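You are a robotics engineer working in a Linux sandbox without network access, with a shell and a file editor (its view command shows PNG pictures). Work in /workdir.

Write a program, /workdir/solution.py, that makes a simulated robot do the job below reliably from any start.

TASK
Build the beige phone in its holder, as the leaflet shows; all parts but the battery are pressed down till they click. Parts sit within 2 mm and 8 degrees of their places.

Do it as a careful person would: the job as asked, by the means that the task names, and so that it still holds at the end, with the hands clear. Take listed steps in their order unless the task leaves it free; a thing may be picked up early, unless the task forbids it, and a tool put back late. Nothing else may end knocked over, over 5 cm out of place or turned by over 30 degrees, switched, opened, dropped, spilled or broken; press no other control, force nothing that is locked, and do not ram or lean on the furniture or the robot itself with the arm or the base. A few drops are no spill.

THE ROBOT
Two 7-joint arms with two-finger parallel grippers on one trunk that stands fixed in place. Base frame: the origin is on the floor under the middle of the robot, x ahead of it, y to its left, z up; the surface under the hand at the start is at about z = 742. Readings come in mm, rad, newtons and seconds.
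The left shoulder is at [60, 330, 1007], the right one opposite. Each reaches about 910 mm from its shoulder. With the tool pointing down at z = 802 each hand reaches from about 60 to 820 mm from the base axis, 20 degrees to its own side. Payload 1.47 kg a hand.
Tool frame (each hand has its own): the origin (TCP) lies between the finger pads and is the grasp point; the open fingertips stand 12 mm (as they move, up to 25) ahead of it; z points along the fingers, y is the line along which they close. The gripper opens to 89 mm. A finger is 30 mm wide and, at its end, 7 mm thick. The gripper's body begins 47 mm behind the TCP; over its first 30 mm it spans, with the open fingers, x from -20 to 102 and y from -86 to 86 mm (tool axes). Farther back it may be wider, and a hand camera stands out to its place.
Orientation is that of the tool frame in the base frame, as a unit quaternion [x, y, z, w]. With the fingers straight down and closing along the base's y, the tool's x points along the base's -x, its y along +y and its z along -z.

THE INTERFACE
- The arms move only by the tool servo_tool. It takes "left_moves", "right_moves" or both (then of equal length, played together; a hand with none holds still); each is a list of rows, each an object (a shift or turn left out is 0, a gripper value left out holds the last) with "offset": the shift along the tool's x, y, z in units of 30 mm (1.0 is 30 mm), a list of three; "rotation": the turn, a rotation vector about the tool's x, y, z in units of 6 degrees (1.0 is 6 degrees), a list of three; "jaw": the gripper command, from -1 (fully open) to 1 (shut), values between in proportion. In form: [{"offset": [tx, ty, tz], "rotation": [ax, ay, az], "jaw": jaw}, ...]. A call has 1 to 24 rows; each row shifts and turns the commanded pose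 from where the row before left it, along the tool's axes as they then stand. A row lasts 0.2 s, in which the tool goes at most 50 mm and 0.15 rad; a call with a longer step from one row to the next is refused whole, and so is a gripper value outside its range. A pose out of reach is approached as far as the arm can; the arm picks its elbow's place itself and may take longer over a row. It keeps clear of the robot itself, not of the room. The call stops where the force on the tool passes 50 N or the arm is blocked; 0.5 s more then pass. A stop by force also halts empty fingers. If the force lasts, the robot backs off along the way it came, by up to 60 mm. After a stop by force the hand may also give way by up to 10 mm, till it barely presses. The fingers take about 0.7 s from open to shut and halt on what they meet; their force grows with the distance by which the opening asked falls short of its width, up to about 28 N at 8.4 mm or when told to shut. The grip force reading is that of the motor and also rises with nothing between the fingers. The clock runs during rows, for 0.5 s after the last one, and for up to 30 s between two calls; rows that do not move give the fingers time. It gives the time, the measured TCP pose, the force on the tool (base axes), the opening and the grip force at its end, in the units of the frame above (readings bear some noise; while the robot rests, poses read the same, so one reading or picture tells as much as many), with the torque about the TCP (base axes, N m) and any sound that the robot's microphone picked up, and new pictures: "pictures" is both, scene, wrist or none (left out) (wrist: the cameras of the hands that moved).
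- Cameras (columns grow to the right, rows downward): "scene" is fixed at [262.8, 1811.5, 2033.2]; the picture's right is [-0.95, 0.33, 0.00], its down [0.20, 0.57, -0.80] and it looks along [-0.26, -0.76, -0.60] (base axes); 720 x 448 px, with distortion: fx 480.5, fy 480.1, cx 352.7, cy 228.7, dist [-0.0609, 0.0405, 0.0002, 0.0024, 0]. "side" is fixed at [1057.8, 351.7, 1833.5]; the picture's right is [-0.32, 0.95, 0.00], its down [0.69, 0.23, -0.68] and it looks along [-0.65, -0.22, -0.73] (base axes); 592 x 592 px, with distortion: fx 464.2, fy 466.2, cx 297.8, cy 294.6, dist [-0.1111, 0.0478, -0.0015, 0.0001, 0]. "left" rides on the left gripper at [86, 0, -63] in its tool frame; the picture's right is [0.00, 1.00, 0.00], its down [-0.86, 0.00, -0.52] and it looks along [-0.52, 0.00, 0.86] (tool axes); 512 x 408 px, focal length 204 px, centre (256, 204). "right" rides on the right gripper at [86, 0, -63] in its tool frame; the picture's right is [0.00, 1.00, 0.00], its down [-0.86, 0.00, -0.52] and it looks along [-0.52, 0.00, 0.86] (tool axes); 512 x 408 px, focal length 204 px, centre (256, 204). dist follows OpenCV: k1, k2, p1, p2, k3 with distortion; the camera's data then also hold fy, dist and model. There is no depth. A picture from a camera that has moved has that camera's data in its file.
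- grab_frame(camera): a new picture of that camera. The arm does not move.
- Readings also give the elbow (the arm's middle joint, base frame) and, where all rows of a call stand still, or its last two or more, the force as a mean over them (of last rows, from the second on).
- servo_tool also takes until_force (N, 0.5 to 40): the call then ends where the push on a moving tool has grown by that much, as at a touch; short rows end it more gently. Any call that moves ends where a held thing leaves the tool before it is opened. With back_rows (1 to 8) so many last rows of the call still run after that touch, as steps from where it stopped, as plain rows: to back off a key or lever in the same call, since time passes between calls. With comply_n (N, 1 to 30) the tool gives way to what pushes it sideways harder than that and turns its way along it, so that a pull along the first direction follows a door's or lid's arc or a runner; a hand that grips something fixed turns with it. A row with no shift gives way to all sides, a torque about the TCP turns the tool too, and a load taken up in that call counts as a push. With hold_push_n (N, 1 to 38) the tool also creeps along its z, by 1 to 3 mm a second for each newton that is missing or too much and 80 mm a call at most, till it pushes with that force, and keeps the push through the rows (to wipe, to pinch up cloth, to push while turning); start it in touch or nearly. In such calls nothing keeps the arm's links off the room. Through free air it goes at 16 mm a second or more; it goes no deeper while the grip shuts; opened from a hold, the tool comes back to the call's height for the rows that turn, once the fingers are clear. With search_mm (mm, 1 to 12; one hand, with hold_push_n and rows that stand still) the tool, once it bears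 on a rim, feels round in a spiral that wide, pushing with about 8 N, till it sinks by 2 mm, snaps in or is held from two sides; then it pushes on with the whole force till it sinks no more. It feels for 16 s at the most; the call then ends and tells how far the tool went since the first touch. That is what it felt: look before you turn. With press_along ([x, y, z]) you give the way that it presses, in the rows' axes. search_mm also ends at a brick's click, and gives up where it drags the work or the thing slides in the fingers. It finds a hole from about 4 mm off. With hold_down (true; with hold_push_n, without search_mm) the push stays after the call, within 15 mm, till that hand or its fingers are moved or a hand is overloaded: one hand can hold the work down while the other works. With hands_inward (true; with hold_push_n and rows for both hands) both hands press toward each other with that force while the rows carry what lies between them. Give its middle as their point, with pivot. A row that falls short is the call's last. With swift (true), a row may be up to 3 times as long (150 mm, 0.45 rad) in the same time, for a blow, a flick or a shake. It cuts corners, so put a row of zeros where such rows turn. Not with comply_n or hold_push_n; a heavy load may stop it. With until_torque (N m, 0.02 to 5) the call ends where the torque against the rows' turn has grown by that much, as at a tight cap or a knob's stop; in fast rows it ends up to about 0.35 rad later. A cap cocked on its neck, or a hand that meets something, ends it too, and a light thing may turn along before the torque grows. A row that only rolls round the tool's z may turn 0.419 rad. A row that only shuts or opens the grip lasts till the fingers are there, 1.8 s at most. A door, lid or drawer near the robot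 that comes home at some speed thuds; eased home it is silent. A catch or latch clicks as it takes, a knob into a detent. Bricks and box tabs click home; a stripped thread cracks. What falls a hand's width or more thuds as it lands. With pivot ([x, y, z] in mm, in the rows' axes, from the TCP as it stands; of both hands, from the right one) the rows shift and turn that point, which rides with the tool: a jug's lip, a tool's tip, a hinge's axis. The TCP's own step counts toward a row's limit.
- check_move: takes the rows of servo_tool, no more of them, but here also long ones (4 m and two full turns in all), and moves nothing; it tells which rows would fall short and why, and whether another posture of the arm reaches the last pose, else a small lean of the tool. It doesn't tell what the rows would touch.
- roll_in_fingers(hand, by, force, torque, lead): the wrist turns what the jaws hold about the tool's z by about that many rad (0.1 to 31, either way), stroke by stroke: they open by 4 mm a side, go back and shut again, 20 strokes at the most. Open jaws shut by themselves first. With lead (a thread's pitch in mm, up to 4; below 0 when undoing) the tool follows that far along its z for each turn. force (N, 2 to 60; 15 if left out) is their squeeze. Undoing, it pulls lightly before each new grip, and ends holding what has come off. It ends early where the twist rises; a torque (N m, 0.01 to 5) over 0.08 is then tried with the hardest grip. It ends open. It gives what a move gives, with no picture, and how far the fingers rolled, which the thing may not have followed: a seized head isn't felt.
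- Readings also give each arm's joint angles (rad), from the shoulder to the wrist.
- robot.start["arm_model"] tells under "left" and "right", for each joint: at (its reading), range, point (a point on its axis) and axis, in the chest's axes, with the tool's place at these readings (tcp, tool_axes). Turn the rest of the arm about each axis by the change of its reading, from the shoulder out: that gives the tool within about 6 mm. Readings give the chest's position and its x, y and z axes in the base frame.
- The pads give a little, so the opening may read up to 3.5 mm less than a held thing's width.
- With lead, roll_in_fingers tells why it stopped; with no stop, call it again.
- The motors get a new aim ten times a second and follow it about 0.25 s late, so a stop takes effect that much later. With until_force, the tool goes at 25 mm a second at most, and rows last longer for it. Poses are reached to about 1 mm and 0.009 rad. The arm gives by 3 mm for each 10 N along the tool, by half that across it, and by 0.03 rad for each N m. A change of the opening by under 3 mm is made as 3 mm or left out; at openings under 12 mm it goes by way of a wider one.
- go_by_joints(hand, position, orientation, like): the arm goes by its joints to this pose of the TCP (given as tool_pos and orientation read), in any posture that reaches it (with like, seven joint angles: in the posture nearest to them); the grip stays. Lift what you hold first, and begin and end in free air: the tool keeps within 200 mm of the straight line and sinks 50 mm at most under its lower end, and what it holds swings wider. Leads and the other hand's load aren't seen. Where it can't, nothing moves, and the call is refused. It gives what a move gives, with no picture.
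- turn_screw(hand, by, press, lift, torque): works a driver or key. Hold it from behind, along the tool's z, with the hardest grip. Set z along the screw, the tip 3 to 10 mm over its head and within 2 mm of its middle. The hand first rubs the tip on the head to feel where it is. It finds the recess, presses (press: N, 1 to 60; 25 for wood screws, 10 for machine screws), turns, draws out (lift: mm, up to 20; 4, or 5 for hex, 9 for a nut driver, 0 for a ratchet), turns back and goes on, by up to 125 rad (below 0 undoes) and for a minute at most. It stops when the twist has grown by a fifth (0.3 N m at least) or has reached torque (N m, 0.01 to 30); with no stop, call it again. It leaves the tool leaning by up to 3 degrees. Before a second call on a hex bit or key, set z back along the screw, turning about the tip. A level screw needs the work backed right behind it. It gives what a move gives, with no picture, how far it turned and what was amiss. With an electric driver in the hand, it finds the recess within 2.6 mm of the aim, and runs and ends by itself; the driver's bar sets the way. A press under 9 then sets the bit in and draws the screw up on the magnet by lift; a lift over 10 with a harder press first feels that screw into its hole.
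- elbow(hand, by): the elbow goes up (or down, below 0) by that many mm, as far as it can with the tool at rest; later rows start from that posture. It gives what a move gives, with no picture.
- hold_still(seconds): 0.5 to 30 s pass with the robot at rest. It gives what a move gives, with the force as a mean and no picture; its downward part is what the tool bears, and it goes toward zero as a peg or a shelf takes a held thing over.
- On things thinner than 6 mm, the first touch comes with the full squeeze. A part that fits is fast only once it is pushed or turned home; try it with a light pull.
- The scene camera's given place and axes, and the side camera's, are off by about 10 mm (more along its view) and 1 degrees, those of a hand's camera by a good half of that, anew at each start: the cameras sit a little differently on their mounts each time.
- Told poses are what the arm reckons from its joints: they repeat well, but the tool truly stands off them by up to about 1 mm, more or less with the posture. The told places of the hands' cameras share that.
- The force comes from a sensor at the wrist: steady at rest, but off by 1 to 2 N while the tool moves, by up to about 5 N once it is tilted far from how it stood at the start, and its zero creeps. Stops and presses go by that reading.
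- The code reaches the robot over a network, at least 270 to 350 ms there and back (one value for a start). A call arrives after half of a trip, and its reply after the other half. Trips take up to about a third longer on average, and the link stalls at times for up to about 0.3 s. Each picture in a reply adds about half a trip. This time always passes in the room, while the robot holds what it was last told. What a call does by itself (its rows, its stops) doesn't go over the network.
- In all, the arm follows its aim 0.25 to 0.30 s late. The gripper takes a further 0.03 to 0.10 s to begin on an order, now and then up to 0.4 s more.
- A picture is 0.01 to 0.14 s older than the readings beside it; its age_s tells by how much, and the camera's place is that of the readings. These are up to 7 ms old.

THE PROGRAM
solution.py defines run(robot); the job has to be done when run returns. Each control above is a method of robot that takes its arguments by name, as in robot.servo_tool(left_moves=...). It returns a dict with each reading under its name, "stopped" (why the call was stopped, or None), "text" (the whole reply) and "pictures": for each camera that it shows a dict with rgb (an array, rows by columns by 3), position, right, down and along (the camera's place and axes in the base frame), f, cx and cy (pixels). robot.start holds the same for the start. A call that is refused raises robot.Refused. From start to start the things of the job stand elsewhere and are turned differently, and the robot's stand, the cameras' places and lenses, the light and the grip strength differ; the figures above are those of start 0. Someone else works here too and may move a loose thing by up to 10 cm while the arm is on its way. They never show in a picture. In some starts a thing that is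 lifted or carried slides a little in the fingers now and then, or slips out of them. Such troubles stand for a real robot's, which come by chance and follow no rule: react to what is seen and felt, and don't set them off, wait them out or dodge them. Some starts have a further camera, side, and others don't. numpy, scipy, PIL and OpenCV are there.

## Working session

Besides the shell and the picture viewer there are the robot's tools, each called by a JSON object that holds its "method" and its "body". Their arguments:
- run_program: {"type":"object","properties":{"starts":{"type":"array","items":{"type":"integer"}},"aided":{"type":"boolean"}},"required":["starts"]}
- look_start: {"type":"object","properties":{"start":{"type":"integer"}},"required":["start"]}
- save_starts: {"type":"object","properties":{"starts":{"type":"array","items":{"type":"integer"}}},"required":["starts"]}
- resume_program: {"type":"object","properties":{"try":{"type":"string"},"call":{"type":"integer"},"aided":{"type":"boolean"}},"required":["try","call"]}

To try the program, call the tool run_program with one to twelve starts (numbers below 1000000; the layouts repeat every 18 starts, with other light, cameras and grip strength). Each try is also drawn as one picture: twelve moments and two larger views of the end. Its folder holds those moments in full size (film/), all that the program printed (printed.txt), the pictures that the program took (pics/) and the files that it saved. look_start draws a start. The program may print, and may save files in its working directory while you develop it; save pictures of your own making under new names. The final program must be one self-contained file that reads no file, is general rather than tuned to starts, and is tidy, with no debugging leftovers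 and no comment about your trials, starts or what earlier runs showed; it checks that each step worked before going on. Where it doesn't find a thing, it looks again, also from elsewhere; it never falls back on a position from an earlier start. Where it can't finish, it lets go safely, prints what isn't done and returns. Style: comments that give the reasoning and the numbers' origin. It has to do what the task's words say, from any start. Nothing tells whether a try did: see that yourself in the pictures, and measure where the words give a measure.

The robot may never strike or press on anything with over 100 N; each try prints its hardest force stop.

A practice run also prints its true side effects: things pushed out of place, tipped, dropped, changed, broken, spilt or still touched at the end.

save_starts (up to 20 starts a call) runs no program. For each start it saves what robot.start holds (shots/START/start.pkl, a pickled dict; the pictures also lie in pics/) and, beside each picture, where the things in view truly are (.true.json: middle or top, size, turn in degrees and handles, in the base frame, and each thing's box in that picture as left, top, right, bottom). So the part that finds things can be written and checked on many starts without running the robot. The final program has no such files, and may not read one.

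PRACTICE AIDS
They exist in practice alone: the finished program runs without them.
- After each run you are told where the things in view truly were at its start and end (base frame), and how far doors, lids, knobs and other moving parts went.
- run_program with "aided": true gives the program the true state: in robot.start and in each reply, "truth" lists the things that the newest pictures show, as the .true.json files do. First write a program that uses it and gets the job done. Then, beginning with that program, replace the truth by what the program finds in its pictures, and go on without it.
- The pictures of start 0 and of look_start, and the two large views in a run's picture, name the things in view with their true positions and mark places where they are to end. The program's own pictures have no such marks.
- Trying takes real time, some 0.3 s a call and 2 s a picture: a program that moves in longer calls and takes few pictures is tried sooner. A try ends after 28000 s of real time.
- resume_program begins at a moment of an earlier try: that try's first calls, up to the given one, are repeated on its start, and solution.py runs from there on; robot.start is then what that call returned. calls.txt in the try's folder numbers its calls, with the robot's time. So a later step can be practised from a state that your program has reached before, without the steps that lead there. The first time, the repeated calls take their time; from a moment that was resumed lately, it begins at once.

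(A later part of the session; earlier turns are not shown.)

```bash
cd /workdir; head -c 29000 src/h_job.py
```

```text
# ---------------------------------------------------------------------------------------------
# The job
# ---------------------------------------------------------------------------------------------
# Twist of the hand, camera ahead of and beside the phone's middle, and lean: the turns show where the camera sits.
CALIBRATION_VIEWS = [(-120, 45, 40, 0), (-50, 10, -30, 25), (0, 45, 50, 0), (0, 45, -50, 0), (60, 10, 30, 25), (120, 45, -40, 0)]
SURVEY_ROWS, SURVEY_COLUMNS = (-140, -55, 30, 115, 170), (-210, -70, 70, 200)
MOST_STEPS, MOST_MISSES = 20, 8  # for one part; the worst lie takes six steps if all goes well
MOST_PRESS = 33.0       # N; push fits take up to 30, and the robot stops itself at 50
SIDE_STIFFNESS = 2.7    # N for each mm that the arm gives way across the tool


class Job:
    def __init__(self, robot):
        self.robot = robot
        self.arms = [Arm(robot, side) for side in ('left', 'right')]
        self.parts = leaflet()
        self.unparked, self.busy = set(self.arms), None  # only one arm works at a time
        self.favourite = self.arms[0]  # an arm's errors cancel if it looks, takes and places all by itself
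        self.rooms = {}

    # ----- the bench as it is known

    def things(self, *left_out):
        return [(part.prisms, part.pose) for part in self.parts if part.pose is not None and part not in left_out]

    def loose_parts(self):
        return [part for part in self.parts if not part.fitted]

    def room(self, *left_out, leaflet=MAT_BOUNDS[3]):
        """The room among the things; unless told otherwise, the leaflet is taken to stand right behind the mat."""
        things = self.things(*left_out)
        key = (leaflet, *(place.tobytes() for _, place in things))
        if key not in self.rooms:
            self.rooms = {**dict(list(self.rooms.items())[-2:]), key: Room(things, leaflet)}
        return self.rooms[key]

    def switching(self, arm):
        return 0.0 if arm is self.favourite else 1.0

    # ----- moving

    def park(self, arm):
        side = np.sign(arm.shoulder_in_base[1])
        goal = inverse(arm.origin) @ pose(tool_turn(10 * side), arm.shoulder_in_base + (290, 90 * side, 0))
        arm.follow(self.room().way(arm, goal, FULL_OPENING), FAST, FULL_OPENING)
        self.unparked.discard(arm)
        log('park', arm.side, distance(arm.tool, goal), arm.joints.round())  #D

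    def get_ready(self, arm):
        """Brings the arm into its best posture, high over the near side of the bench."""
        heading, span = bearing(-arm.shoulder), np.linalg.norm(arm.shoulder[:2])
        if arm.tool[2, 3] < 120:  # going by the joints, the hand may sink by 50 mm
            arm.follow([shifted(arm.tool, (120 - arm.tool[2, 3]) * UP)], STEADY)
        arm.unwind(pose(tool_turn(heading), 140 * UP - max(span - 470, 0) * towards(heading)))
        self.check_load(arm)

    def travel(self, arm, goal, opening=None):
        """Takes the hand over the things on the bench to a pose in free air."""
        for other in self.unparked - {arm}:
            self.park(other)
        if arm is not self.busy:
            self.unparked.add(arm)
            self.busy = arm
            self.get_ready(arm)
        room = self.room(*(arm.load or ())[:1])
        for _ in range(3):
            arm.raise_elbow()
            way = room.way(arm, goal, arm.opening if opening is None else opening)
            arm.follow(way, STEADY if arm.load else FAST, opening)
            self.check_load(arm)
            if not arm.is_at(way[-1], 3):  # a joint is at its end; with the elbow back up it may not be
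                log('SHORT', arm.side, arm.tool[:3, 3] - way[-1][:3, 3], angle_between(arm.tool, goal), arm.joints)  #D
                arm.raise_elbow()
            if arm.is_at(way[-1], 10):
                if not arm.is_at(goal, 1.5):
                    arm.follow([way[-1], goal], STEADY)
                self.check_load(arm)
                if arm.is_at(goal, 3):
                    return
            log('MISS', arm.side, arm.tool[:3, 3] - goal[:3, 3], angle_between(arm.tool, goal), arm.joints, arm.twist(goal), arm.spare_reach(goal), tool_angles(goal))  #D
            self.get_ready(arm)
        raise Trouble(f'the {arm.side} arm does not reach its goal')

    def check_load(self, arm):
        if arm.load and arm.opening < arm.load[2] - 3:
            part, held, _ = arm.load
            part.pose, part.trust, arm.load = arm.tool @ held, 0.0, None
            part.pose[2, 3] = BARE_BENCH.at(part.pose[:3, 3])
            raise Trouble(f'the {part.name} slipped out of the fingers')

    # ----- finding the phone

    def find_phone(self):
        """Sets the arms' origins roughly, from the first pictures or else from further ones."""
        shots = [Shot(arm, self.robot.start['pictures'][arm.side], arm.opening) for arm in self.arms]
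        for x in (420, 560, 300, None):
            mat = find_mat(shots)
            if mat is not None:
                score, frame, _ = max((match_frame(shot, mat, 130, range(-180, 180, 4), [1.0]) for shot in shots[-2:]),
                                      key=lambda match: match[0])
                log('phone', score, frame[:3, 3], bearing(frame[:3, 0]))  #D
                if score > 0.4:
                    for arm in self.arms:
                        arm.origin = arm.origin @ frame
                    return
            for arm in self.arms if x else ():
                goal = pose(tool_turn(0, 20), (x, 170 * np.sign(arm.shoulder[1]), 260))
                arm.follow(arm.sweep_to(goal), FAST)
                shots.append(arm.look())
        raise Trouble('the phone is not in sight')

    def calibrate(self, arm):
        """The camera's told place is several mm off. Views of the frame from all round, and a touch, correct that."""
        for _ in range(3):
            shots = []
            for twist, ahead, aside, lean in CALIBRATION_VIEWS:
                heading = bearing(-arm.shoulder) + twist * np.sign(arm.shoulder_in_base[1])
                camera = ahead * towards(heading) + aside * towards(heading + 90) + 135 * UP
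                self.travel(arm, self.room().view_like(arm, camera, heading, lean)[0], FULL_OPENING)
                shots.append(arm.look())
            before = arm.origin, arm.mount
            matches = [match_frame(shot, (0, 0), 30, np.arange(-6, 7, 1.5), np.arange(0.88, 1.13, 0.04)) for shot in shots]
            share = fit_frame(arm, shots, matches)
            log('share', share, [round(float(m[0]), 2) for m in matches])  #D
            if share > 0.5:
                self.feel_height(arm)
                fit_frame(arm, shots)
                arm.white = white_balance(shots)
                return
            arm.origin, arm.mount = before
        raise Trouble(f'the {arm.side} camera does not make out the frame')

    def feel_height(self, arm):
        """Touches the floor of the battery's pocket."""
        tool, cost = self.room().press_pose(arm, np.array([0, -11, RIM + 0.5]), 20)
        if np.isfinite(cost):
            floor = shifted(tool, (POCKET_FLOOR - RIM - 0.5) * UP)
            self.travel(arm, shifted(floor, 14 * UP), 0)
            arm.lower(shifted(floor, -10 * UP))
            arm.look()
            tips = carry_all(np.array([arm.tool, floor]), finger_points(0, 0))[..., 2].min(1)
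            arm.rise(15)
            log('touch', arm.side, tips[0] - tips[1], tool_angles(tool))  #D
            arm.origin = shifted(arm.origin, (tips[0] - tips[1]) * UP)

    # ----- finding parts

    def look_from(self, cameras):
        """Views from as near as the arms come to these places, each given with the hand's heading and lean."""
        stops = {arm: [] for arm in self.arms}
        for camera, heading, lean in cameras:
            camera, options = np.array(camera, float), []
            for arm in self.arms:
                tool, cost = self.room().view_like(arm, camera, heading, lean)
                options.append((cost + np.linalg.norm(camera - arm.shoulder) / 300, tool, arm))
            cost, tool, arm = min(options, key=lambda option: option[0])
            if np.isfinite(cost):
                stops[arm].append(tool)
        views = []
        for arm in sorted(self.arms, key=lambda each: each is not self.busy):
            for tool in stops[arm]:
                self.travel(arm, tool, FULL_OPENING)
                log_tag('survey')  #D
                views.append(View(arm.look()))
        return views

    def survey(self):
        """Looks over the whole mat and finds the loose parts, the plainest first. Returns the views."""
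        views = self.look_from(((x, y, 130), 90, 10) for i, x in enumerate(SURVEY_COLUMNS) for y in SURVEY_ROWS[::(-1) ** i])
        # Until a part is looked for, it is taken to score more than any does.
        waiting = {part: Find(None, 14.0) for part in self.loose_parts()}
        for part in waiting:
            part.pose, part.trust = None, 0.0
        while waiting:
            part = max(waiting, key=lambda each: waiting[each].score * each.area)
            find = waiting.pop(part)
            if find.pose is None:
                find = Search(part, views, self.things()).anywhere()
                if find.score > SURE_SCORE / 2:
                    waiting[part] = find
                else: log_found('missed', part, *find, self.arms[0])  #D
                continue
            part.pose = find.pose
            log_found('survey', part, *find, self.arms[0])  #D
            for other, rival in waiting.items():
                if rival.pose is not None and distance(find.pose, rival.pose) < (part.size.max() + other.size.max()) / 2 + 5:
                    waiting[other] = rival._replace(pose=None)
        return views

    def look_closely(self, part):
        """Looks at where the part should be, from two sides. Returns whether it is there, and corrects its pose."""
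        for _ in range(2):
            shots, room = [], self.room()
            for _ in range(2):
                tool, cost, arm = min(((*room.close_view(arm, part, shots), arm) for arm in self.arms),
                                      key=lambda option: option[1] + 4 * self.switching(option[2]))
                if not np.isfinite(cost):
                    return False
                self.travel(arm, tool, FULL_OPENING)
                log_tag(part.name)  #D
                shots.append(arm.look())
            search = Search(part, [View(shot) for shot in shots], self.things(part))
            middle = carry(part.pose, part.middle)[:2]
            expected = search.near(part.pose)
            other = search.within(np.maximum(middle - 25, SEARCH_LOW), np.minimum(middle + 25, SEARCH_HIGH))
            find = search.right_way_round(other if other.score > expected.score + part.trust / 2 else expected)
            log_found('close', part, *find, arm, f'exp {expected.score:.1f} other {other.score:.1f} mark {getattr(search, "debug", "")}')  #D
            if max(other.score, expected.score + part.trust) < SURE_SCORE:
                return False
            moved, part.pose = distance(find.pose, part.pose), find.pose
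            if moved < 12:
                break
        return True

    def wider_looks(self, part):
        """Sets of views in which to seek a part that is not where it was, the cheapest first."""
        if part.pose is not None:
            x, y = np.clip(part.pose[:2, 3], (-160, -100), (160, 80))
            yield self.look_from(((x + aside, y + ahead, 140), 90, 10)
                                 for aside in (-60, 60) for ahead in np.sign(aside) * np.array([-50, 30, 100]))
        yield self.survey()
        if part.small:  # dark parts on the holder's plate show only aslant
            yield self.look_from(((x, y, 85), -90 * np.sign(y), -15) for x in (-60, 60) for y in (-130, -30, 30, 130))

    def locate(self, part):
        if part.pose is not None and self.look_closely(part):
            return
        part.trust = 0.0
        for views in self.wider_looks(part):
            ruled_out = []
            for _ in range(2):
                part.pose, score = Search(part, views, self.things(part)).anywhere(ruled_out)
                log_found('sought', part, part.pose, score, self.arms[0])  #D
                if score < SURE_SCORE / 2:
                    break
                ruled_out.append(part.pose)
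                if self.look_closely(part):
                    return
            part.pose = None
        raise Trouble(f'the {part.name} is not to be found')

    # ----- handling parts

    def plan(self, part, clear_of=None):
        """The best move of the part: to its place, or else to where it can be gripped anew, or is clear of another."""
        room = self.room(part)
        # The leaflet cannot stand where the part lies.
        near = self.room(part, leaflet=max(MAT_BOUNDS[3], carry(part.pose, part.rough.hull)[:, 1].max() + 12))
        upper, patience = part.upper_side(part.pose), 3 * part.detours  # so that it does not go round in circles

        def options(*askews):
            return [(grips, arm) for grips in [Grips(part, faces, near, askew) for faces in part.grips for askew in askews]
                    for arm in self.arms]

        def best(moves, extra=0.0):
            move = min(moves, key=lambda each: each.cost + 0.6 * self.switching(each.arm) + part.misses * RANDOM.random())
            return move._replace(cost=move.cost + extra)

        square, move = options(0), NO_MOVE
        if tilt_of(part.pose) < 14 and not clear_of:
            move = best((move_to_place(*option, room) for option in square), 2 * part.misses)
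        if move.cost > 4 + patience:
            spots = Spots(part, self.arms, room, self.things(part), clear_of)
            better = [UP] if upper[2] >= 0 else np.rint(towards(np.arange(0, 360, 90)))  # a quarter turn at a time
            detour = best((move_to_mat(*option, spots, side) for option in square for side in better),
                          2 * part.misses + (3 + patience if upper[2] > 0 else 0))
            log('direct', move.cost, 'detour', detour.cost)  #D
            move = best([move, detour])
            if move.cost > 10 + patience:
                spots.away_from = clear_of or part
                others = [shove(part, arm, spots, near) for arm in self.arms]
                others += [move_to_mat(*option, spots, upper) for option in options(-25, 25) + square * bool(upper[2] < 1)]
                log('others', [round(float(each.cost), 1) for each in others])  #D
                move = best([move, best(others, 9 + patience)])
        return move

    def carry_out(self, part, move):
        self.favourite = move.arm
        log_move(part, move)  #D
        if move.width:
            self.pick_up(part, move)
            self.put_down(move)
        else:
            self.push(part, move)
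        part.detours += not move.to_place

    def make_room(self, part):
        """Moves away a loose part that crowds this one. Returns whether it did."""
        points = carry(part.pose, part.rough.hull)
        gaps = {other: np.linalg.norm(carry(other.pose, other.fine.points)[:, None] - points, axis=-1).min()
                for other in self.loose_parts() if other is not part and other.pose is not None}
        for other in sorted(gaps, key=gaps.get):
            if gaps[other] < 18 and self.look_closely(other):
                move = self.plan(other, clear_of=part)
                if move.arm:
                    self.carry_out(other, move)
                    other.detours = 0
                    return True
        return False

    def reach_down(self, part, move):
        """Brings the fingers down beside the part. Returns by how much they miss their aim, in the tool's axes."""
        arm, tool = move.arm, move.start @ move.grip
        above = shifted(tool, (part.size.min() + 8) * UP)
        self.travel(arm, above, move.opening)
        arm.settle(above)
        if arm.lower(tool) > 2:
            arm.rise(15)
            raise Trouble(f'the fingers met something over the {part.name}')
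        arm.settle(tool)
        return (inverse(tool) @ arm.tool)[:3, 3]

    def push(self, part, move):
        arm = move.arm
        self.reach_down(part, move)
        start = arm.tool
        arm.follow([move.goal @ move.grip], SLOW, until_force=2 * TOUCH)
        way = (arm.tool - start)[:3, 3] * (1, 1, 0)
        part.pose, part.trust = shifted(part.pose, way * max(1 - 4 / (np.linalg.norm(way) + 0.1), 0)), 0.0
        arm.follow([shifted(start, 0.9 * way), shifted(start, 0.9 * way + 20 * UP)], SLOW)

    def pick_up(self, part, move):
        arm = move.arm
        miss = self.reach_down(part, move)
        arm.open_to(move.width - SQUEEZE)
        log('  grip', part.name, 'miss', miss, 'width', arm.opening, '/', move.width)  #D
        if not move.width - 2.5 < arm.opening < move.width + 2.5 + angle_between(part.pose, move.start) / 6:
            arm.open_to(move.opening)
            arm.rise(15)
            raise Trouble(f'the fingers did not close on the {part.name} as they should')
        arm.load = (part, shifted(inverse(move.grip), -miss * (1, 0, 1)), arm.opening)
        # A part that lies partly under the frame, or under another part, is drawn out before it is lifted.
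        points = carry(part.pose, part.fine.points)
        covered = points[self.room(part).tight.at(points) > points[:, 2].max() + 1]
        if len(covered) and points[:, 2].min() < RIM - 5:
            out = towards(bearing(points.mean(0) - covered.mean(0)))
            log('  draw out', out, np.ptp(covered @ out))  #D
            arm.follow([shifted(arm.tool, out * (np.ptp(covered @ out) + 3) + UP)], SLOW, until_force=2 * TOUCH)
        arm.rise(12)
        self.check_load(arm)

    def put_down(self, move):
        arm = move.arm
        part, held, _ = arm.load
        tool = move.goal @ inverse(held)
        self.travel(arm, shifted(tool, 10 * UP))
        arm.settle(shifted(tool, 10 * UP))
        early = arm.lower(shifted(tool, -4 * UP)) - 4
        self.check_load(arm)
        log('  touch', early, 'off', (arm.tool @ held)[:3, 3] - part.rest[:3, 3])  #D
        log_hand(self, 'down', arm, part, arm.tool @ held)  #D
        self.let_go(arm, RELEASE_ROOM if move.to_place else GRIP_ROOM)
        part.trust = SURE_SCORE * move.to_place

    def let_go(self, arm, room):
        part, held, width = arm.load
        part.pose, part.trust, arm.load = part.laid_flat(arm.tool @ held), 0.0, None
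        arm.open_to(width + room)
        arm.rise(15)

    def empty_hands(self):
        """Sets down, where it is, whatever a hand still holds."""
        for arm in self.arms:
            if arm.load:
                arm.lower(shifted(arm.tool, -arm.tool[2, 3] * UP))
                self.let_go(arm, RELEASE_ROOM)

    def press_home(self, part):
        """Presses with the shut fingertips, harder step by step, till it clicks. Returns whether it did."""
        room, spot, radius = self.room(part), carry(part.seat, part.press), part.size[:2].min() / 2
        tool, cost, arm = min(((*room.press_pose(arm, spot, radius, 3 * part.presses), arm) for arm in self.arms),
                              key=lambda option: option[1] + 1.5 * self.switching(option[2]))
        part.presses += 1
        log('  press', part.name, arm.side, 'cost', cost, tool_angles(tool), carry(inverse(tool), spot))  #D
        return self.press_with(arm, tool)

    def press_with(self, arm, tool):
        self.travel(arm, shifted(tool, 10 * UP), 0)
        arm.settle(shifted(tool, 10 * UP))
        idle, clicks = arm.feel(), arm.clicks
        arm.lower(shifted(tool, -3 * UP))
        force, pushed = arm.feel() - idle, np.zeros(3)
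        log('     ', arm.tool[:3, 3] - tool[:3, 3], force)  #D
        # The arm is a spring of about 1.2 N/mm. A tool that sinks 4 mm past the seat has missed the part.
        while arm.clicks == clicks and force[2] < MOST_PRESS and arm.tool[2, 3] > tool[2, 3] - 4 and pushed[2] > -45:
            # It gives way aslant under the push, and the side force that comes of that would jam the part.
            shift = force * (1, 1, 0) / SIDE_STIFFNESS - 2.2 * UP
            force, pushed = arm.feel(shift) - idle, pushed + shift
            log('     ', arm.tool[:3, 3] - tool[:3, 3], force)  #D
        arm.feel(-pushed)
        arm.rise(12)
        return arm.clicks > clicks

    def fit(self, part):
        """Works on the part, one step at a time and with a fresh look before each, till it is in."""
        if part.pose is not None:
            self.favourite = self.plan(part).arm or self.favourite
        pressed = False
        for _ in range(MOST_STEPS):
            log_state(self, part)  #D
            try:
                self.locate(part)
                if part.lies_in_place() and not pressed:
                    if part.press is None or self.press_home(part):
                        part.pose, part.fitted = part.seat, True
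                        log_hand(self, 'FITTED', self.busy, part, part.pose)  #D
                        return
                    pressed = part.presses % 2 == 0  # after two presses in vain it is put in anew
                    continue
                pressed, move = False, self.plan(part)
                if move.cost > 12 + 3 * part.detours and self.make_room(part):
                    continue
                if move.arm is None:
                    raise Trouble(f'there is no way to grip the {part.name}')
                self.carry_out(part, move)
            except Trouble as trouble:
                log('TROUBLE', trouble)  #D
                self.empty_hands()
                part.misses += 1 if part.pose is not None else 3
                if part.misses > MOST_MISSES:
                    raise
        raise Trouble(f'the {part.name} is not in its place')

    def do(self):
        self.find_phone()
        for arm in self.arms:
            self.calibrate(arm)
        self.survey()
        for part in self.parts:
            self.fit(part)

    def stand_back(self):
        self.empty_hands()
        for arm in list(self.unparked):
            self.park(arm)


def run(robot):
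    job = Job(robot)
    log_job(job)  #D
    try:
        job.do()
    except (Trouble, robot.Refused) as trouble:
        print(f'Stopped because {trouble}. Not fitted:', ', '.join(part.name for part in job.loose_parts()))
    job.stand_back()
```

```bash
cd /workdir; cat src/d_models.py src/e_zparts.py; cat dev.py; cat lg.sh
```

```text
# ---------------------------------------------------------------------------------------------
# What things look like. Sizes and colours are measured on the kit.
# ---------------------------------------------------------------------------------------------
PAINTS = {  # colour where the mat's green reads 125 and the frame is grey; spread of lightness and of the two tints
    'table': (156, 155, 153, .30, .06, .06), 'grey_mat': (106, 108, 114, .22, .06, .06),
    'mat': (33, 124, 157, .22, .16, .06), 'pad': (187, 133, 147, .18, .07, .06),
    'pad_side': (70, 56, 65, .35, .14, .07), 'holder': (50, 50, 51, .45, .06, .06),
    'holder_side': (9, 39, 49, .35, .45, .10), 'frame': (140, 140, 141, .30, .05, .05), 'clamp': (43, 72, 116, .40, .14, .09),
    'finger': (24, 26, 28, .45, .20, .10), 'black': (47, 49, 52, .28, .09, .07),
    'black_side': (20, 26, 30, .38, .28, .12), 'white': (212, 214, 219, .21, .05, .05),
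    'print': (150, 150, 153, .45, .05, .05),
    'blue_board': (60, 74, 103, .28, .14, .11), 'green_board': (63, 83, 72, .27, .15, .09),
    'silver': (164, 165, 172, .30, .06, .06), 'silver_side': (60, 105, 125, .45, .40, .12),
    'brass': (159, 152, 138, .22, .06, .06), 'brass_side': (55, 75, 75, .45, .40, .14),
    'orange': (130, 76, 52, .32, .16, .17), 'orange_side': (26, 36, 27, .35, .42, .22),
    'gold': (177, 146, 88, .34, .12, .19), 'gold_side': (35, 71, 46, .32, .36, .22),
    'red': (125, 66, 68, .32, .17, .10), 'red_side': (55, 34, 38, .35, .26, .11),
    'yellow': (194, 183, 69, .26, .09, .32), 'foil': (190, 116, 40, .22, .09, .26),
    'mesh': (160, 162, 169, .17, .05, .05), 'light_cover': (86, 89, 96, .20, .05, .05),
    'dark_cover': (59, 63, 68, .22, .06, .05), 'beige': (187, 164, 126, .18, .05, .06),
    'beige_side': (113, 106, 86, .22, .08, .07), 'navy': (46, 49, 67, .33, .06, .10),
    'glass': (58, 58, 60, .42, .07, .06), 'hole': (25, 30, 30, .60, .45, .25)}
PAINT_NAMES = list(PAINTS)
SIDE_PAINTS = np.array([PAINT_NAMES.index(name + '_side' * (name + '_side' in PAINTS)) for name in PAINTS])


def as_lit(paints, facing_up):
    """Faces that look sideways lie in shade, and metal ones mirror the mat."""
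    return np.where(facing_up > 0.5, paints, SIDE_PAINTS[paints])


class Prism:
    """An upright convex block. `paint` names the colour of its top, and that of the rest if it differs."""

    def __init__(self, outline, foot, top, paint):
        self.outline, self.foot, self.top = np.array(outline, float), foot, top
        names = paint.split()
        self.corners = np.array([(*corner, z) for z in (foot, top) for corner in self.outline])
        runs = np.roll(self.outline, -1, 0) - self.outline
        outward = np.c_[runs[:, 1], -runs[:, 0], np.zeros(len(runs))] / np.linalg.norm(runs, axis=1)[:, None]
        self.normals = np.r_[[UP, -UP], outward].astype(np.float32)
        self.offsets = np.r_[top, -foot, (outward[:, :2] * self.outline).sum(1)].astype(np.float32)
        self.paints = np.array([PAINT_NAMES.index(name) for name in names[:1] + names[-1:] * (1 + len(runs))])

    def cast(self, starts, rays):
        """How far along each ray it enters the block (infinite for a miss), and through which face."""
        rates = self.normals @ rays.T.astype(np.float32) + np.float32(1e-9)
        lengths = (self.offsets[:, None] - self.normals @ starts.T.astype(np.float32)) / rates
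        entries = np.where(rates < 0, lengths, -np.inf)
        entry, leave = entries.max(0), np.where(rates > 0, lengths, np.inf).min(0)
        return np.where((entry < leave) & (leave > 0), entry, np.inf), (entries == entry).argmax(0)


def box(x0, x1, y0, y1, foot, top, paint, radius=0.0):
    outline = [np.array([x - radius * np.sign(x - (x0 + x1) / 2), y - radius * np.sign(y - (y0 + y1) / 2)])
               + radius * towards(90 * quarter + angle)[:2]
               for quarter, (x, y) in enumerate([(x1, y1), (x0, y1), (x0, y0), (x1, y0)])
               for angle in ((0, 30, 60, 90) if radius else (0,))]
    return Prism(outline, foot, top, paint)


def block(x, y, width, length, foot, top, paint, radius=0.0):
    return box(x - width / 2, x + width / 2, y - length / 2, y + length / 2, foot, top, paint, radius)


def disc(x, y, diameter, foot, top, paint):
    return Prism([(x, y) + diameter / 2 * towards(angle)[:2] for angle in range(0, 360, 20)], foot, top, paint)


MAT_BOUNDS = (-250, 250, -204, 150)
TABLE_TOP = -2.0
RIM = 25.0
PADS = [(199.5, 75.5, 30, 21), (114.5, 75.5, 18, 12.5), (114.5, 5.5, 11.5, 11.5), (199.5, 6, 7.5, 7.5),
        (114.5, -59.3, 13, 13), (199.5, -59.3, 10, 10), (114.5, -124.5, 10, 10), (199.5, -124.3, 8, 8),
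        (-100, -34.5, 10, 70.5), (-200, -149.8, 32, 30), (-100.3, -149.8, 36.5, 16), (-30.2, -154.2, 13, 28),
        (29.5, -149.5, 12, 12), (-108, 85, 40, 53)]
HOLDER = [block(-0.5, 0.5, 95, 196, 0, 8, 'holder'), block(-0.5, 0.5, 57, 146, 8, 20, 'black'),
          *[block(-0.5, y, 32, 12, 8, 22, 'clamp') for y in (-83.5, 84.5)],
          *[disc(-0.5, y, 4.5, 22, 23, 'frame') for y in (-83.5, 84.5)],
          *[disc(x, y, 8, 8.5, 9, 'frame') for x in (-39.5, 38.5) for y in (-89, 90)]]
GROUND = [box(-900, 275, -229, 500, -4, TABLE_TOP, 'table', 85), box(-758, -258, -204, 150, TABLE_TOP, 0, 'grey_mat'),
          box(*MAT_BOUNDS, TABLE_TOP, 0, 'mat'), *[block(*pad, 0, 7, 'pad') for pad in PADS], *HOLDER]
BENCH = GROUND + [block(-0.5, 0.5, 72, 156, 20, RIM, 'frame', 9)]  # the frame overhangs its support

SHAPES = {
    'port board': [
        block(0, 0, 24, 18, 0, 0.8, 'blue_board'), box(-12, -8.2, -9, -1.6, 0.8, 4, 'black'),
        box(-6, 2, -9, -1.6, 0.8, 4, 'silver'), box(4.3, 12, -9, -1.6, 0.8, 4, 'brass'),
        box(-4.4, 8.3, 2.3, 7, 0.8, 1.8, 'black')],
    'main board': [
        block(0, 0, 44, 31, 0, 0.8, 'green_board'), box(-22, -1.8, -4.1, 15.5, 0.8, 4, 'brass'),
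        box(0.2, 22, -4.1, 15.5, 0.8, 4, 'silver'), box(3.8, 18.3, 0.9, 11.4, 4, 4.05, 'white'),
        box(5, 13, 2.2, 10.2, 4.05, 4.1, 'print'), box(-11.5, 1.3, -11.5, -6.5, 0.8, 1.8, 'black')],
    'front camera': [block(0, 0, 8, 8, 0, 4.5, 'black'), disc(0, 0, 6.6, 4.5, 5.5, 'black'),
                     disc(0, 0, 3.8, 5.5, 5.55, 'glass')],
    'earpiece': [block(0, 0, 16, 8, 0, 5, 'black'), block(0, 0, 13.5, 5.5, 5, 5.05, 'white')],
    'wide camera': [block(0, 0, 11, 11, 0, 5, 'orange'), disc(0, 0, 9, 5, 6, 'black'),
                    disc(0, 0, 5, 6, 6.05, 'glass')],
    'main camera': [block(0, 0, 14, 14, 0, 6, 'gold'), disc(0, 0, 11.5, 6, 7, 'black'),
                    disc(0, 0, 6.5, 7, 7.05, 'glass')],
    'speaker box': [block(0, 0, 14, 17, 0, 5, 'black'), box(-5.3, 5.3, -4.3, 6.6, 5, 5.05, 'mesh'),
                    box(-4.2, 4.2, -7.8, -5.5, 5, 5.05, 'red')],
    'vibration motor': [disc(0, 0, 9, 0, 4, 'silver'), disc(0, 0, 6.3, 4, 4.5, 'black')],
    'headphone socket': [block(0, 0, 7, 14, 0, 5, 'red'), box(-2.6, 2.6, 0, 5.7, 5, 5.05, 'gold')],
    'battery': [
        block(0, 0, 58, 70.6, 0, 6, 'white silver'), *[block(0, y, 58, 2.7, 0, 6, 'yellow') for y in (-36.65, 36.65)],
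        box(13, 22, 24, 33, 6, 6.05, 'print'), box(-3, 7.5, 38, 41, 3, 3.2, 'silver')],
    'flex cable': [
        block(0, 0, 12, 90, 3.5, 4, 'foil'), block(0, 0, 14, 28, 3.5, 6, 'white'),
        *[block(0, y, 13, 5.5, 0, 4, 'black') for y in (-47.75, 47.75)]],
    'lower cover': [
        block(0, 0, 52, 24, 5, 6, 'light_cover', 2), box(-24, 24, -12, -11, 0, 5, 'light_cover'),
        box(8, 21, -5.5, 2.7, 6, 6.05, 'white'), box(8.8, 14.5, -4.3, 1.5, 6.05, 6.1, 'print')],
    'upper cover': [
        block(0, 0, 48, 45, 5, 6, 'dark_cover', 3), *[block(x, 0, 1, 40, 0, 5, 'dark_cover') for x in (-23.5, 23.5)],
        box(-20, 20, 16.5, 20, 6, 6.05, 'mesh')],
    'back shell': [
        block(0, 0, 72, 156, 0, 8.5, 'beige', 9), disc(0, -6, 38, 13, 19, 'black'),
        disc(-24, 65, 9, 8.5, 8.55, 'hole'), disc(-24, 44.5, 7, 8.5, 8.55, 'hole')],
    'camera window': [
        block(0, 0, 19, 38, 0, 2.6, 'black', 3), *[disc(0, y, 12.5, 2.6, 2.65, 'print') for y in (-10, 10)],
        *[disc(0, y, 10.8, 2.65, 2.7, 'navy') for y in (-10, 10)]]}


def hand_shape(opening):
    """The fingers, their links and the palm in the tool's axes; all but the fingertips with room to spare."""
    tip, inner = tip_depth(opening), opening / 2
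    steps = [(0, 20, FINGER_HALF_WIDTH, FINGER_THICKNESS), (8, 20, FINGER_HALF_WIDTH, FINGER_THICKNESS + 2),
             (19, 41, FINGER_HALF_WIDTH + 1, 16), (38, 52, FINGER_HALF_WIDTH + 4, 24), (50, 75, FINGER_HALF_WIDTH + 4, 45)]
    return [box(-half, half, *sorted((side * inner, side * (inner + out))), tip - back, tip - front, 'finger')
            for side in (-1, 1) for front, back, half, out in steps] + [box(-40, 40, -200, 200, -70, -36, 'finger')]


def draw(shot, things, before=None, step=2):
    """The paint and the depth at every `step`th pixel of the shot, for things given as (prisms, pose)."""
    rows, columns = shot.rgb.shape[:2]
    pixels = np.stack(np.meshgrid(np.arange(0, columns, step), np.arange(0, rows, step)), -1) + (step - 1) / 2
    rays = shot.rays(pixels)
    before = before or (np.zeros(rays.shape[:2], np.uint8), np.full(rays.shape[:2], 5000, np.float32))
    paint, depth = before[0].copy(), before[1].copy()
    for prisms, place in things:
        camera = inverse(place) @ shot.camera
        for prism in prisms:
            corners = shot.pixels(prism.corners, camera) / step
            low, high = np.maximum(corners.min(0) - 1, 0).astype(int), np.maximum(corners.max(0) + 2, 0).astype(int)
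            patch = np.s_[low[1]:high[1], low[0]:high[0]]
            if depth[patch].size:
                length, face = prism.cast(camera[None, :3, 3], rays[patch].reshape(-1, 3) @ camera[:3, :3].T)
                length, face = length.reshape(depth[patch].shape), face.reshape(depth[patch].shape)
                nearer = (length < depth[patch]) & (length > 0)
                depth[patch][nearer] = length[nearer]
                paint[patch][nearer] = as_lit(prism.paints, prism.normals @ place[2, :3])[face[nearer]]
    return paint, depth


class Heights:
    """The top of the highest thing over each spot of the bench."""
    STEP = 0.5
    LOW, HIGH = np.array([-420, -330], np.float32), np.array([380, 300], np.float32)

    def __init__(self, things, below=None):
        columns, rows = ((self.HIGH - self.LOW) / self.STEP).astype(int)
        self.map = np.full((rows, columns), TABLE_TOP, np.float32) if below is None else below.map.copy()
        for prisms, place in things:
            for prism in prisms:
                cells = self.cells(carry(place, prism.corners))
                patch = np.s_[cells[:, 1].min():cells[:, 1].max() + 1, cells[:, 0].min():cells[:, 0].max() + 1]
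                spots = np.stack(np.mgrid[patch][::-1], -1).reshape(-1, 2) * self.STEP + self.LOW
                sky = carry(inverse(place), np.c_[spots, np.full(len(spots), 200.0)])
                drop = prism.cast(sky, -place[None, 2, :3])[0]
                self.map[patch] = np.maximum(self.map[patch], 200 - drop.reshape(self.map[patch].shape))

    def cells(self, points):
        return np.clip(np.rint((points[..., :2] - self.LOW) / self.STEP), 0,
                       np.array(self.map.shape[::-1]) - 1).astype(int)

    def at(self, points):
        cells = self.cells(points)
        return self.map[cells[..., 1], cells[..., 0]]

    def grown(self, by):
        """The same with everything this much wider all round, or narrower if `by` is below 0."""
        other = Heights([], self)
        reach = cv2.getStructuringElement(cv2.MORPH_ELLIPSE, (2 * round(abs(by) / self.STEP) + 1,) * 2)
        other.map = (cv2.dilate if by > 0 else cv2.erode)(self.map, reach)
        return other

    def gaps(self, poses, points):
        """For each pose, how far the lowest of its points stands above what lies under it."""
        world = carry_all(poses.astype(np.float32), np.asarray(points, np.float32))
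        return (world[..., 2] - self.at(world)).min(1)


BARE_BENCH = Heights([(BENCH, np.eye(4))])


# ---------------------------------------------------------------------------------------------
# The parts, in the leaflet's order
# ---------------------------------------------------------------------------------------------
POCKET_FLOOR = RIM - 1.5
CLICK_TRAVEL = 1.5  # a part lies this far above its seat till it is pressed home

# Two opposite faces to grip: the direction across them, their middle, how far apart and how long they are,
# the heights of their lower and upper edges, and how much worse they are to grip than flat faces at the middle.
Faces = namedtuple('Faces', 'angle x y width length foot top cost', defaults=[0.0])


# A round patch on a part's top, the axis about which the part could be taken for turned, and the patch's least contrast.
Mark = namedtuple('Mark', 'x y radius axis least')
Find = namedtuple('Find', 'pose score')
NOT_FOUND = Find(None, -np.inf)


def sides(width, length, top):
    return [Faces(0, 0, 0, width, min(length, 24), 0, top), Faces(90, 0, 0, length, min(width, 24), 0, top)]


def all_round(y, diameter, foot, top):
    return [Faces(angle, 0, y, diameter, 3, foot, top, 0.5) for angle in range(0, 180, 30)]


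class Part:
    """`period` is the least turn that leaves it the same, and `press` the spot on its top to press on."""

    def __init__(self, name, place, period, grips, press, mark=None):
        self.name, self.period, self.grips, self.prisms = name, period, grips, SHAPES[name]
        self.seat, self.press, self.mark = pose(position=place), press, mark
        self.rest = shifted(self.seat, UP * (CLICK_TRAVEL if press else 0))
        self.pose, self.fitted = None, False
        self.detours = self.presses = self.misses = 0
        self.trust = 0.0  # what it adds to the score that a hand has just put it there
        self.size = np.ptp(np.concatenate([prism.corners for prism in self.prisms]), axis=0)
        self.area, self.small = self.size[:2].prod(), self.size[:2].max() < 20
        self.middle = np.array([0, 0, 0.6 * self.size[2]])
        self.rough, self.fine, self.finest = (Sketch(self.prisms, count) for count in (50, 200, 700))
        tops = self.fine.shown[-1] & (self.fine.normals[:, 2] > 0)
        share = np.bincount(self.fine.paints[tops], self.fine.areas[tops], len(PAINTS)) / self.fine.areas[tops].sum()
        self.paints = np.flatnonzero(share > 0.08)
        # The ways that it may lie. Only small parts are thick enough to stay on a side or on their top.
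        step = 30 if self.small else 15 if self.size[:2].max() < 60 else 9
        faces = [turn('x', 180), turn('x', 90)] + [turn('y', 90)] * (period > 90)
        faces += [turn('x', -90), turn('y', -90)] * (period > 180)
        self.lies = np.concatenate([turn('z', np.arange(0, period, step))]
                                   + [turn('z', np.arange(0, 360, 30)) @ face for face in faces if self.small])

    def upper_side(self, place):
        """The part's own axis that points up the most."""
        return np.eye(3)[np.abs(place[2, :3]).argmax()] * np.sign(place[2, :3])

    def laid_flat(self, place):
        """The pose turned about the part's middle onto the face that it most nearly lies on."""
        rotation = place[:3, :3] @ Rotation.align_vectors([place[2, :3]], [self.upper_side(place)])[0].as_matrix()
        return pose(rotation, carry(place, self.middle) - rotation @ self.middle)

    def spin(self, place):
        """How far it is turned from the way that it goes in."""
        return wrap(bearing(place[..., :3, 0]), self.period)

    def lies_in_place(self):
        """A part that is pressed finds its seat from 2 mm off; the battery has to lie within that by itself."""
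        offset = np.linalg.norm(self.pose[:2, 3] - self.seat[:2, 3])
        return (offset < (2.3 if self.press else 1.4) and abs(self.spin(self.pose)) < (9 if self.press else 2)
                and tilt_of(self.pose) < (20 if self.press else 4))

    def apart(self, a, b):
        """Roughly how far the part's rim moves from one pose to the other."""
        relative = a[:3, :3].T @ b[:3, :3]
        angle = np.radians(np.hypot(self.spin(relative), tilt_of(relative)))
        return np.linalg.norm(carry(a, self.middle) - carry(b, self.middle)) + angle * self.size[:2].max() / 2


def leaflet():
    """The places are measured on the frame. The boards are gripped on their chips, the flex cable on its pad."""
    return [
        Part('port board', (1.5, -63, POCKET_FLOOR), 360, [Faces(0, 0, -5.3, 24, 7.4, 0, 4)], (0, -3, 4)),
        Part('main board', (9, 46, POCKET_FLOOR), 360, [Faces(0, 0, 5.7, 44, 19.6, 0, 4)], (0, 1, 4)),
        Part('front camera', (-5.5, 69.5, POCKET_FLOOR), 90, sides(8, 8, 4.5), (0, 0, 5.5), Mark(0, 0, 1.9, 'x', 0.08)),
        Part('earpiece', (14.5, 69.5, POCKET_FLOOR), 180, sides(16, 8, 5), (0, 0, 5)),
        Part('wide camera', (-24, 44.5, POCKET_FLOOR), 90, sides(11, 11, 5), (0, 0, 6)),
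        Part('main camera', (-24, 65, POCKET_FLOOR), 90, sides(14, 14, 6), (0, 0, 7)),
        Part('speaker box', (23.2, -61.5, POCKET_FLOOR), 360, sides(14, 17, 5), (0, 0, 5)),
        Part('headphone socket', (-17, -65, POCKET_FLOOR), 360, sides(7, 14, 5), (0, 0, 5)),
        Part('vibration motor', (-27.9, -59.5, POCKET_FLOOR), 1, all_round(0, 9, 0, 4), (0, 0, 4.5),
             Mark(0, 0, 2.7, 'x', 0.3)),
        Part('battery', (-0.5, -11, POCKET_FLOOR), 360, sides(58, 76, 6), None, Mark(17.5, 28.5, 4.5, 'z', 0.1)),
        Part('flex cable', (3.6, -10.9, RIM), 180,
             [Faces(0, 0, 0, 14, 24, 3.5, 6), *[Faces(0, 0, y, 13, 5.5, 0, 4, 4.0) for y in (-47.75, 47.75)]], (0, 0, 6)),
        Part('lower cover', (0, -62.4, 24), 360, [Faces(0, 0, 0, 52, 20, 5, 6)], (0, 0, 6)),
        Part('upper cover', (8.8, 52.3, 24), 360, [Faces(0, 0, 0, 48, 24, 0, 6), Faces(90, 0, 0, 45, 24, 5, 6)],
             (0, 0, 6)),
        Part('back shell', (-0.4, 0.2, POCKET_FLOOR), 360, [Faces(0, 0, 0, 72, 24, 0, 8.5), *all_round(-6, 38, 13, 19)], (0, 0, 19)),
        Part('camera window', (-23, 54.9, 32.5), 180, sides(19, 38, 2.6), (0, 0, 2.6))]




# ----- development only
import pickle, time, contextlib, traceback, os
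np.set_printoptions(precision=1, suppress=True, linewidth=200)
DEV = dict(t=0, truth={}, tag='cal', shots=[], job=None, calls=0, states=[])
BUDGET = 2600
REN = {'new main board': 'main board', 'new battery': 'battery'}
class OverBudget(Exception): pass
def log(*a):
    print(f"{DEV['t']:6.0f} #{DEV['calls']}", *[round(float(x), 2) if isinstance(x, (float, np.floating)) else x for x in a], flush=True)
def log_tag(t): DEV['tag'] = t
def log_job(j): DEV['job'] = j
def log_reply(arm, r):
    if r is not arm.robot.start: DEV['calls'] += 1
    DEV['t'] = r['time_s']; DEV['reply'] = r
    if r.get('truth') and (r.get('pictures') or not DEV['truth']): DEV['truth'] = {**DEV['truth'], **{REN.get(t['name'], t['name']): {**t, 't': DEV['t']} for t in r['truth']}}
    if r.get('heard'): log('HEARD', r['heard'])
    if r.get('stopped') and 'as much as was asked' not in r['stopped']: log('STOP', r['stopped'][:200])
    if DEV['t'] > DEV.get('t0', 0) + BUDGET: raise OverBudget()
def log_shot(shot, pic):
    j = DEV['job']; p = dict(pic); p['rgb'] = cv2.imencode('.png', shot.rgb)[1]
    DEV['shots'].append(dict(tag=DEV['tag'], side=shot.arm.side, pic=p, opening=shot.opening, truth=DEV['truth'], t=DEV['t'], call=DEV['calls'], joints=shot.arm.joints,
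                             poses={q.name: q.pose for q in j.parts}, fitted=[q.name for q in j.parts if q.fitted]))
def log_state(j, part):
    log('STATE', part.name)
    DEV['states'].append(dict(t=DEV['t'], calls=DEV['calls'], parts={p.name: (p.pose, p.fitted, p.trust, p.detours) for p in j.parts}, busy=j.busy.side,
                              arms={a.side: (a.origin, a.mount, a.white) for a in j.arms}))
def truth_error(part, P, arm):
    t = DEV['truth'].get(part.name)
    if t is None or P is None: return ''
    T = inverse(arm.origin) @ pose(turn('z', t['yaw']), t['centre']); c = carry(P, (0, 0, part.size[2] / 2))
    return f"err {c - T[:3, 3]} yaw {wrap(bearing(P[:3, 0]) - bearing(T[:3, 0]), part.period):.0f} true tilt {t['tilt']}" + (' (old)' if t['t'] < DEV['t'] else '')
def log_found(kind, part, P, score, arm, more=''):
    log(kind, part.name, *([None] if P is None else [P[:3, 3], round(bearing(P[:3, 0])), f't{tilt_of(P):.0f}']), f'score {score:.1f}', truth_error(part, P, arm), more)
def log_move(part, m):
    a, b = m.start @ m.grip, m.goal @ m.grip
    log('MOVE', part.name, m.arm.side, 'cost', m.cost, 'w', m.width, 'pick', tool_angles(a).round(), 'put', tool_angles(b).round(), 'tw', round(m.arm.twist(a)), round(m.arm.twist(b)),
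        'tip', carry(m.grip, (0, 0, tip_depth(m.width or 0))), 'goal', m.goal[:3, 3], round(tilt_of(m.goal)))
def log_hand(job, kind, arm, part, P):
    if DEV['truth']: log_tag(kind + ':' + part.name); arm.look(); DEV['shots'][-1]['guess'] = P
    log('  ' + kind, part.name, truth_error(part, P, arm))
def resumed(robot):
    now = robot.start
    name, st = min(((n, s) for n in open('/workdir/resume.txt').read().split() for s in pickle.load(open(f'/workdir/runs/{n}/states.pkl', 'rb'))), key=lambda x: abs(x[1]['t'] - now['time_s']))
    DEV['name'] = name
    first = pickle.load(open(f'/workdir/shots/{int(name.split("start")[1]) % 18}/start.pkl', 'rb'))
    robot.start = {**{k: first[k] for k in ('arm_model', 'chest axes', 'chest position')}, **now}
    j = Job(robot); log_job(j); DEV['t0'] = now['time_s']; DEV['calls'] = st['calls']; log('resumed', st['t'], now['time_s'])
    for a in j.arms:
        a.origin, a.mount, a.white = st['arms'][a.side]
        if a.side == st['busy']: j.busy = j.favourite = a; j.unparked = {a}
    for p in j.parts:
        p.pose, p.fitted, p.trust, p.detours = st['parts'][p.name]
        if p.fitted: p.pose = p.seat
    if 'experiment' in globals() and experiment(j): return
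    for p in j.loose_parts(): j.fit(p)
    j.stand_back()
_run = run
def run(robot):
    t0 = time.process_time()
    with open('out.txt', 'w') as f, contextlib.redirect_stdout(f):
        try: resumed(robot) if robot.start['time_s'] > 5 else _run(robot)
        except Exception: traceback.print_exc(file=f)
        log('END cpu', time.process_time() - t0)
    j = DEV['job']
    pickle.dump((DEV['shots'], {a.side: (a.origin, a.mount, a.white) for a in j.arms}), open('log.pkl', 'wb'))
    pickle.dump(DEV['states'], open('states.pkl', 'wb'))
    print('left:', [p.name for p in j.parts if not p.fitted], round(DEV['t']))
#!/bin/bash
# lg.sh RUN [FROM_REGEX] [N]: the log without the routine lines
sed -n "/${2:-.}/,\$p" runs/$1/out.txt | grep -v '^ *[0-9]* #[0-9]*       \[\|STATE\|HEARD snap\|#[0-9]* park\|#[0-9]* unwind\|#[0-9]* elbow\|#[0-9]* cal \|  press \|  down ' | sed 's/  */ /g; s/np.float32(\([0-9.]\{4\}\)[0-9]*)/\1/g; s/ mark $//; s/true tilt/tt/; s/\[ /[/g; s/ \]/]/g' | cut -c1-${W:-175} | head -${3:-60}
```

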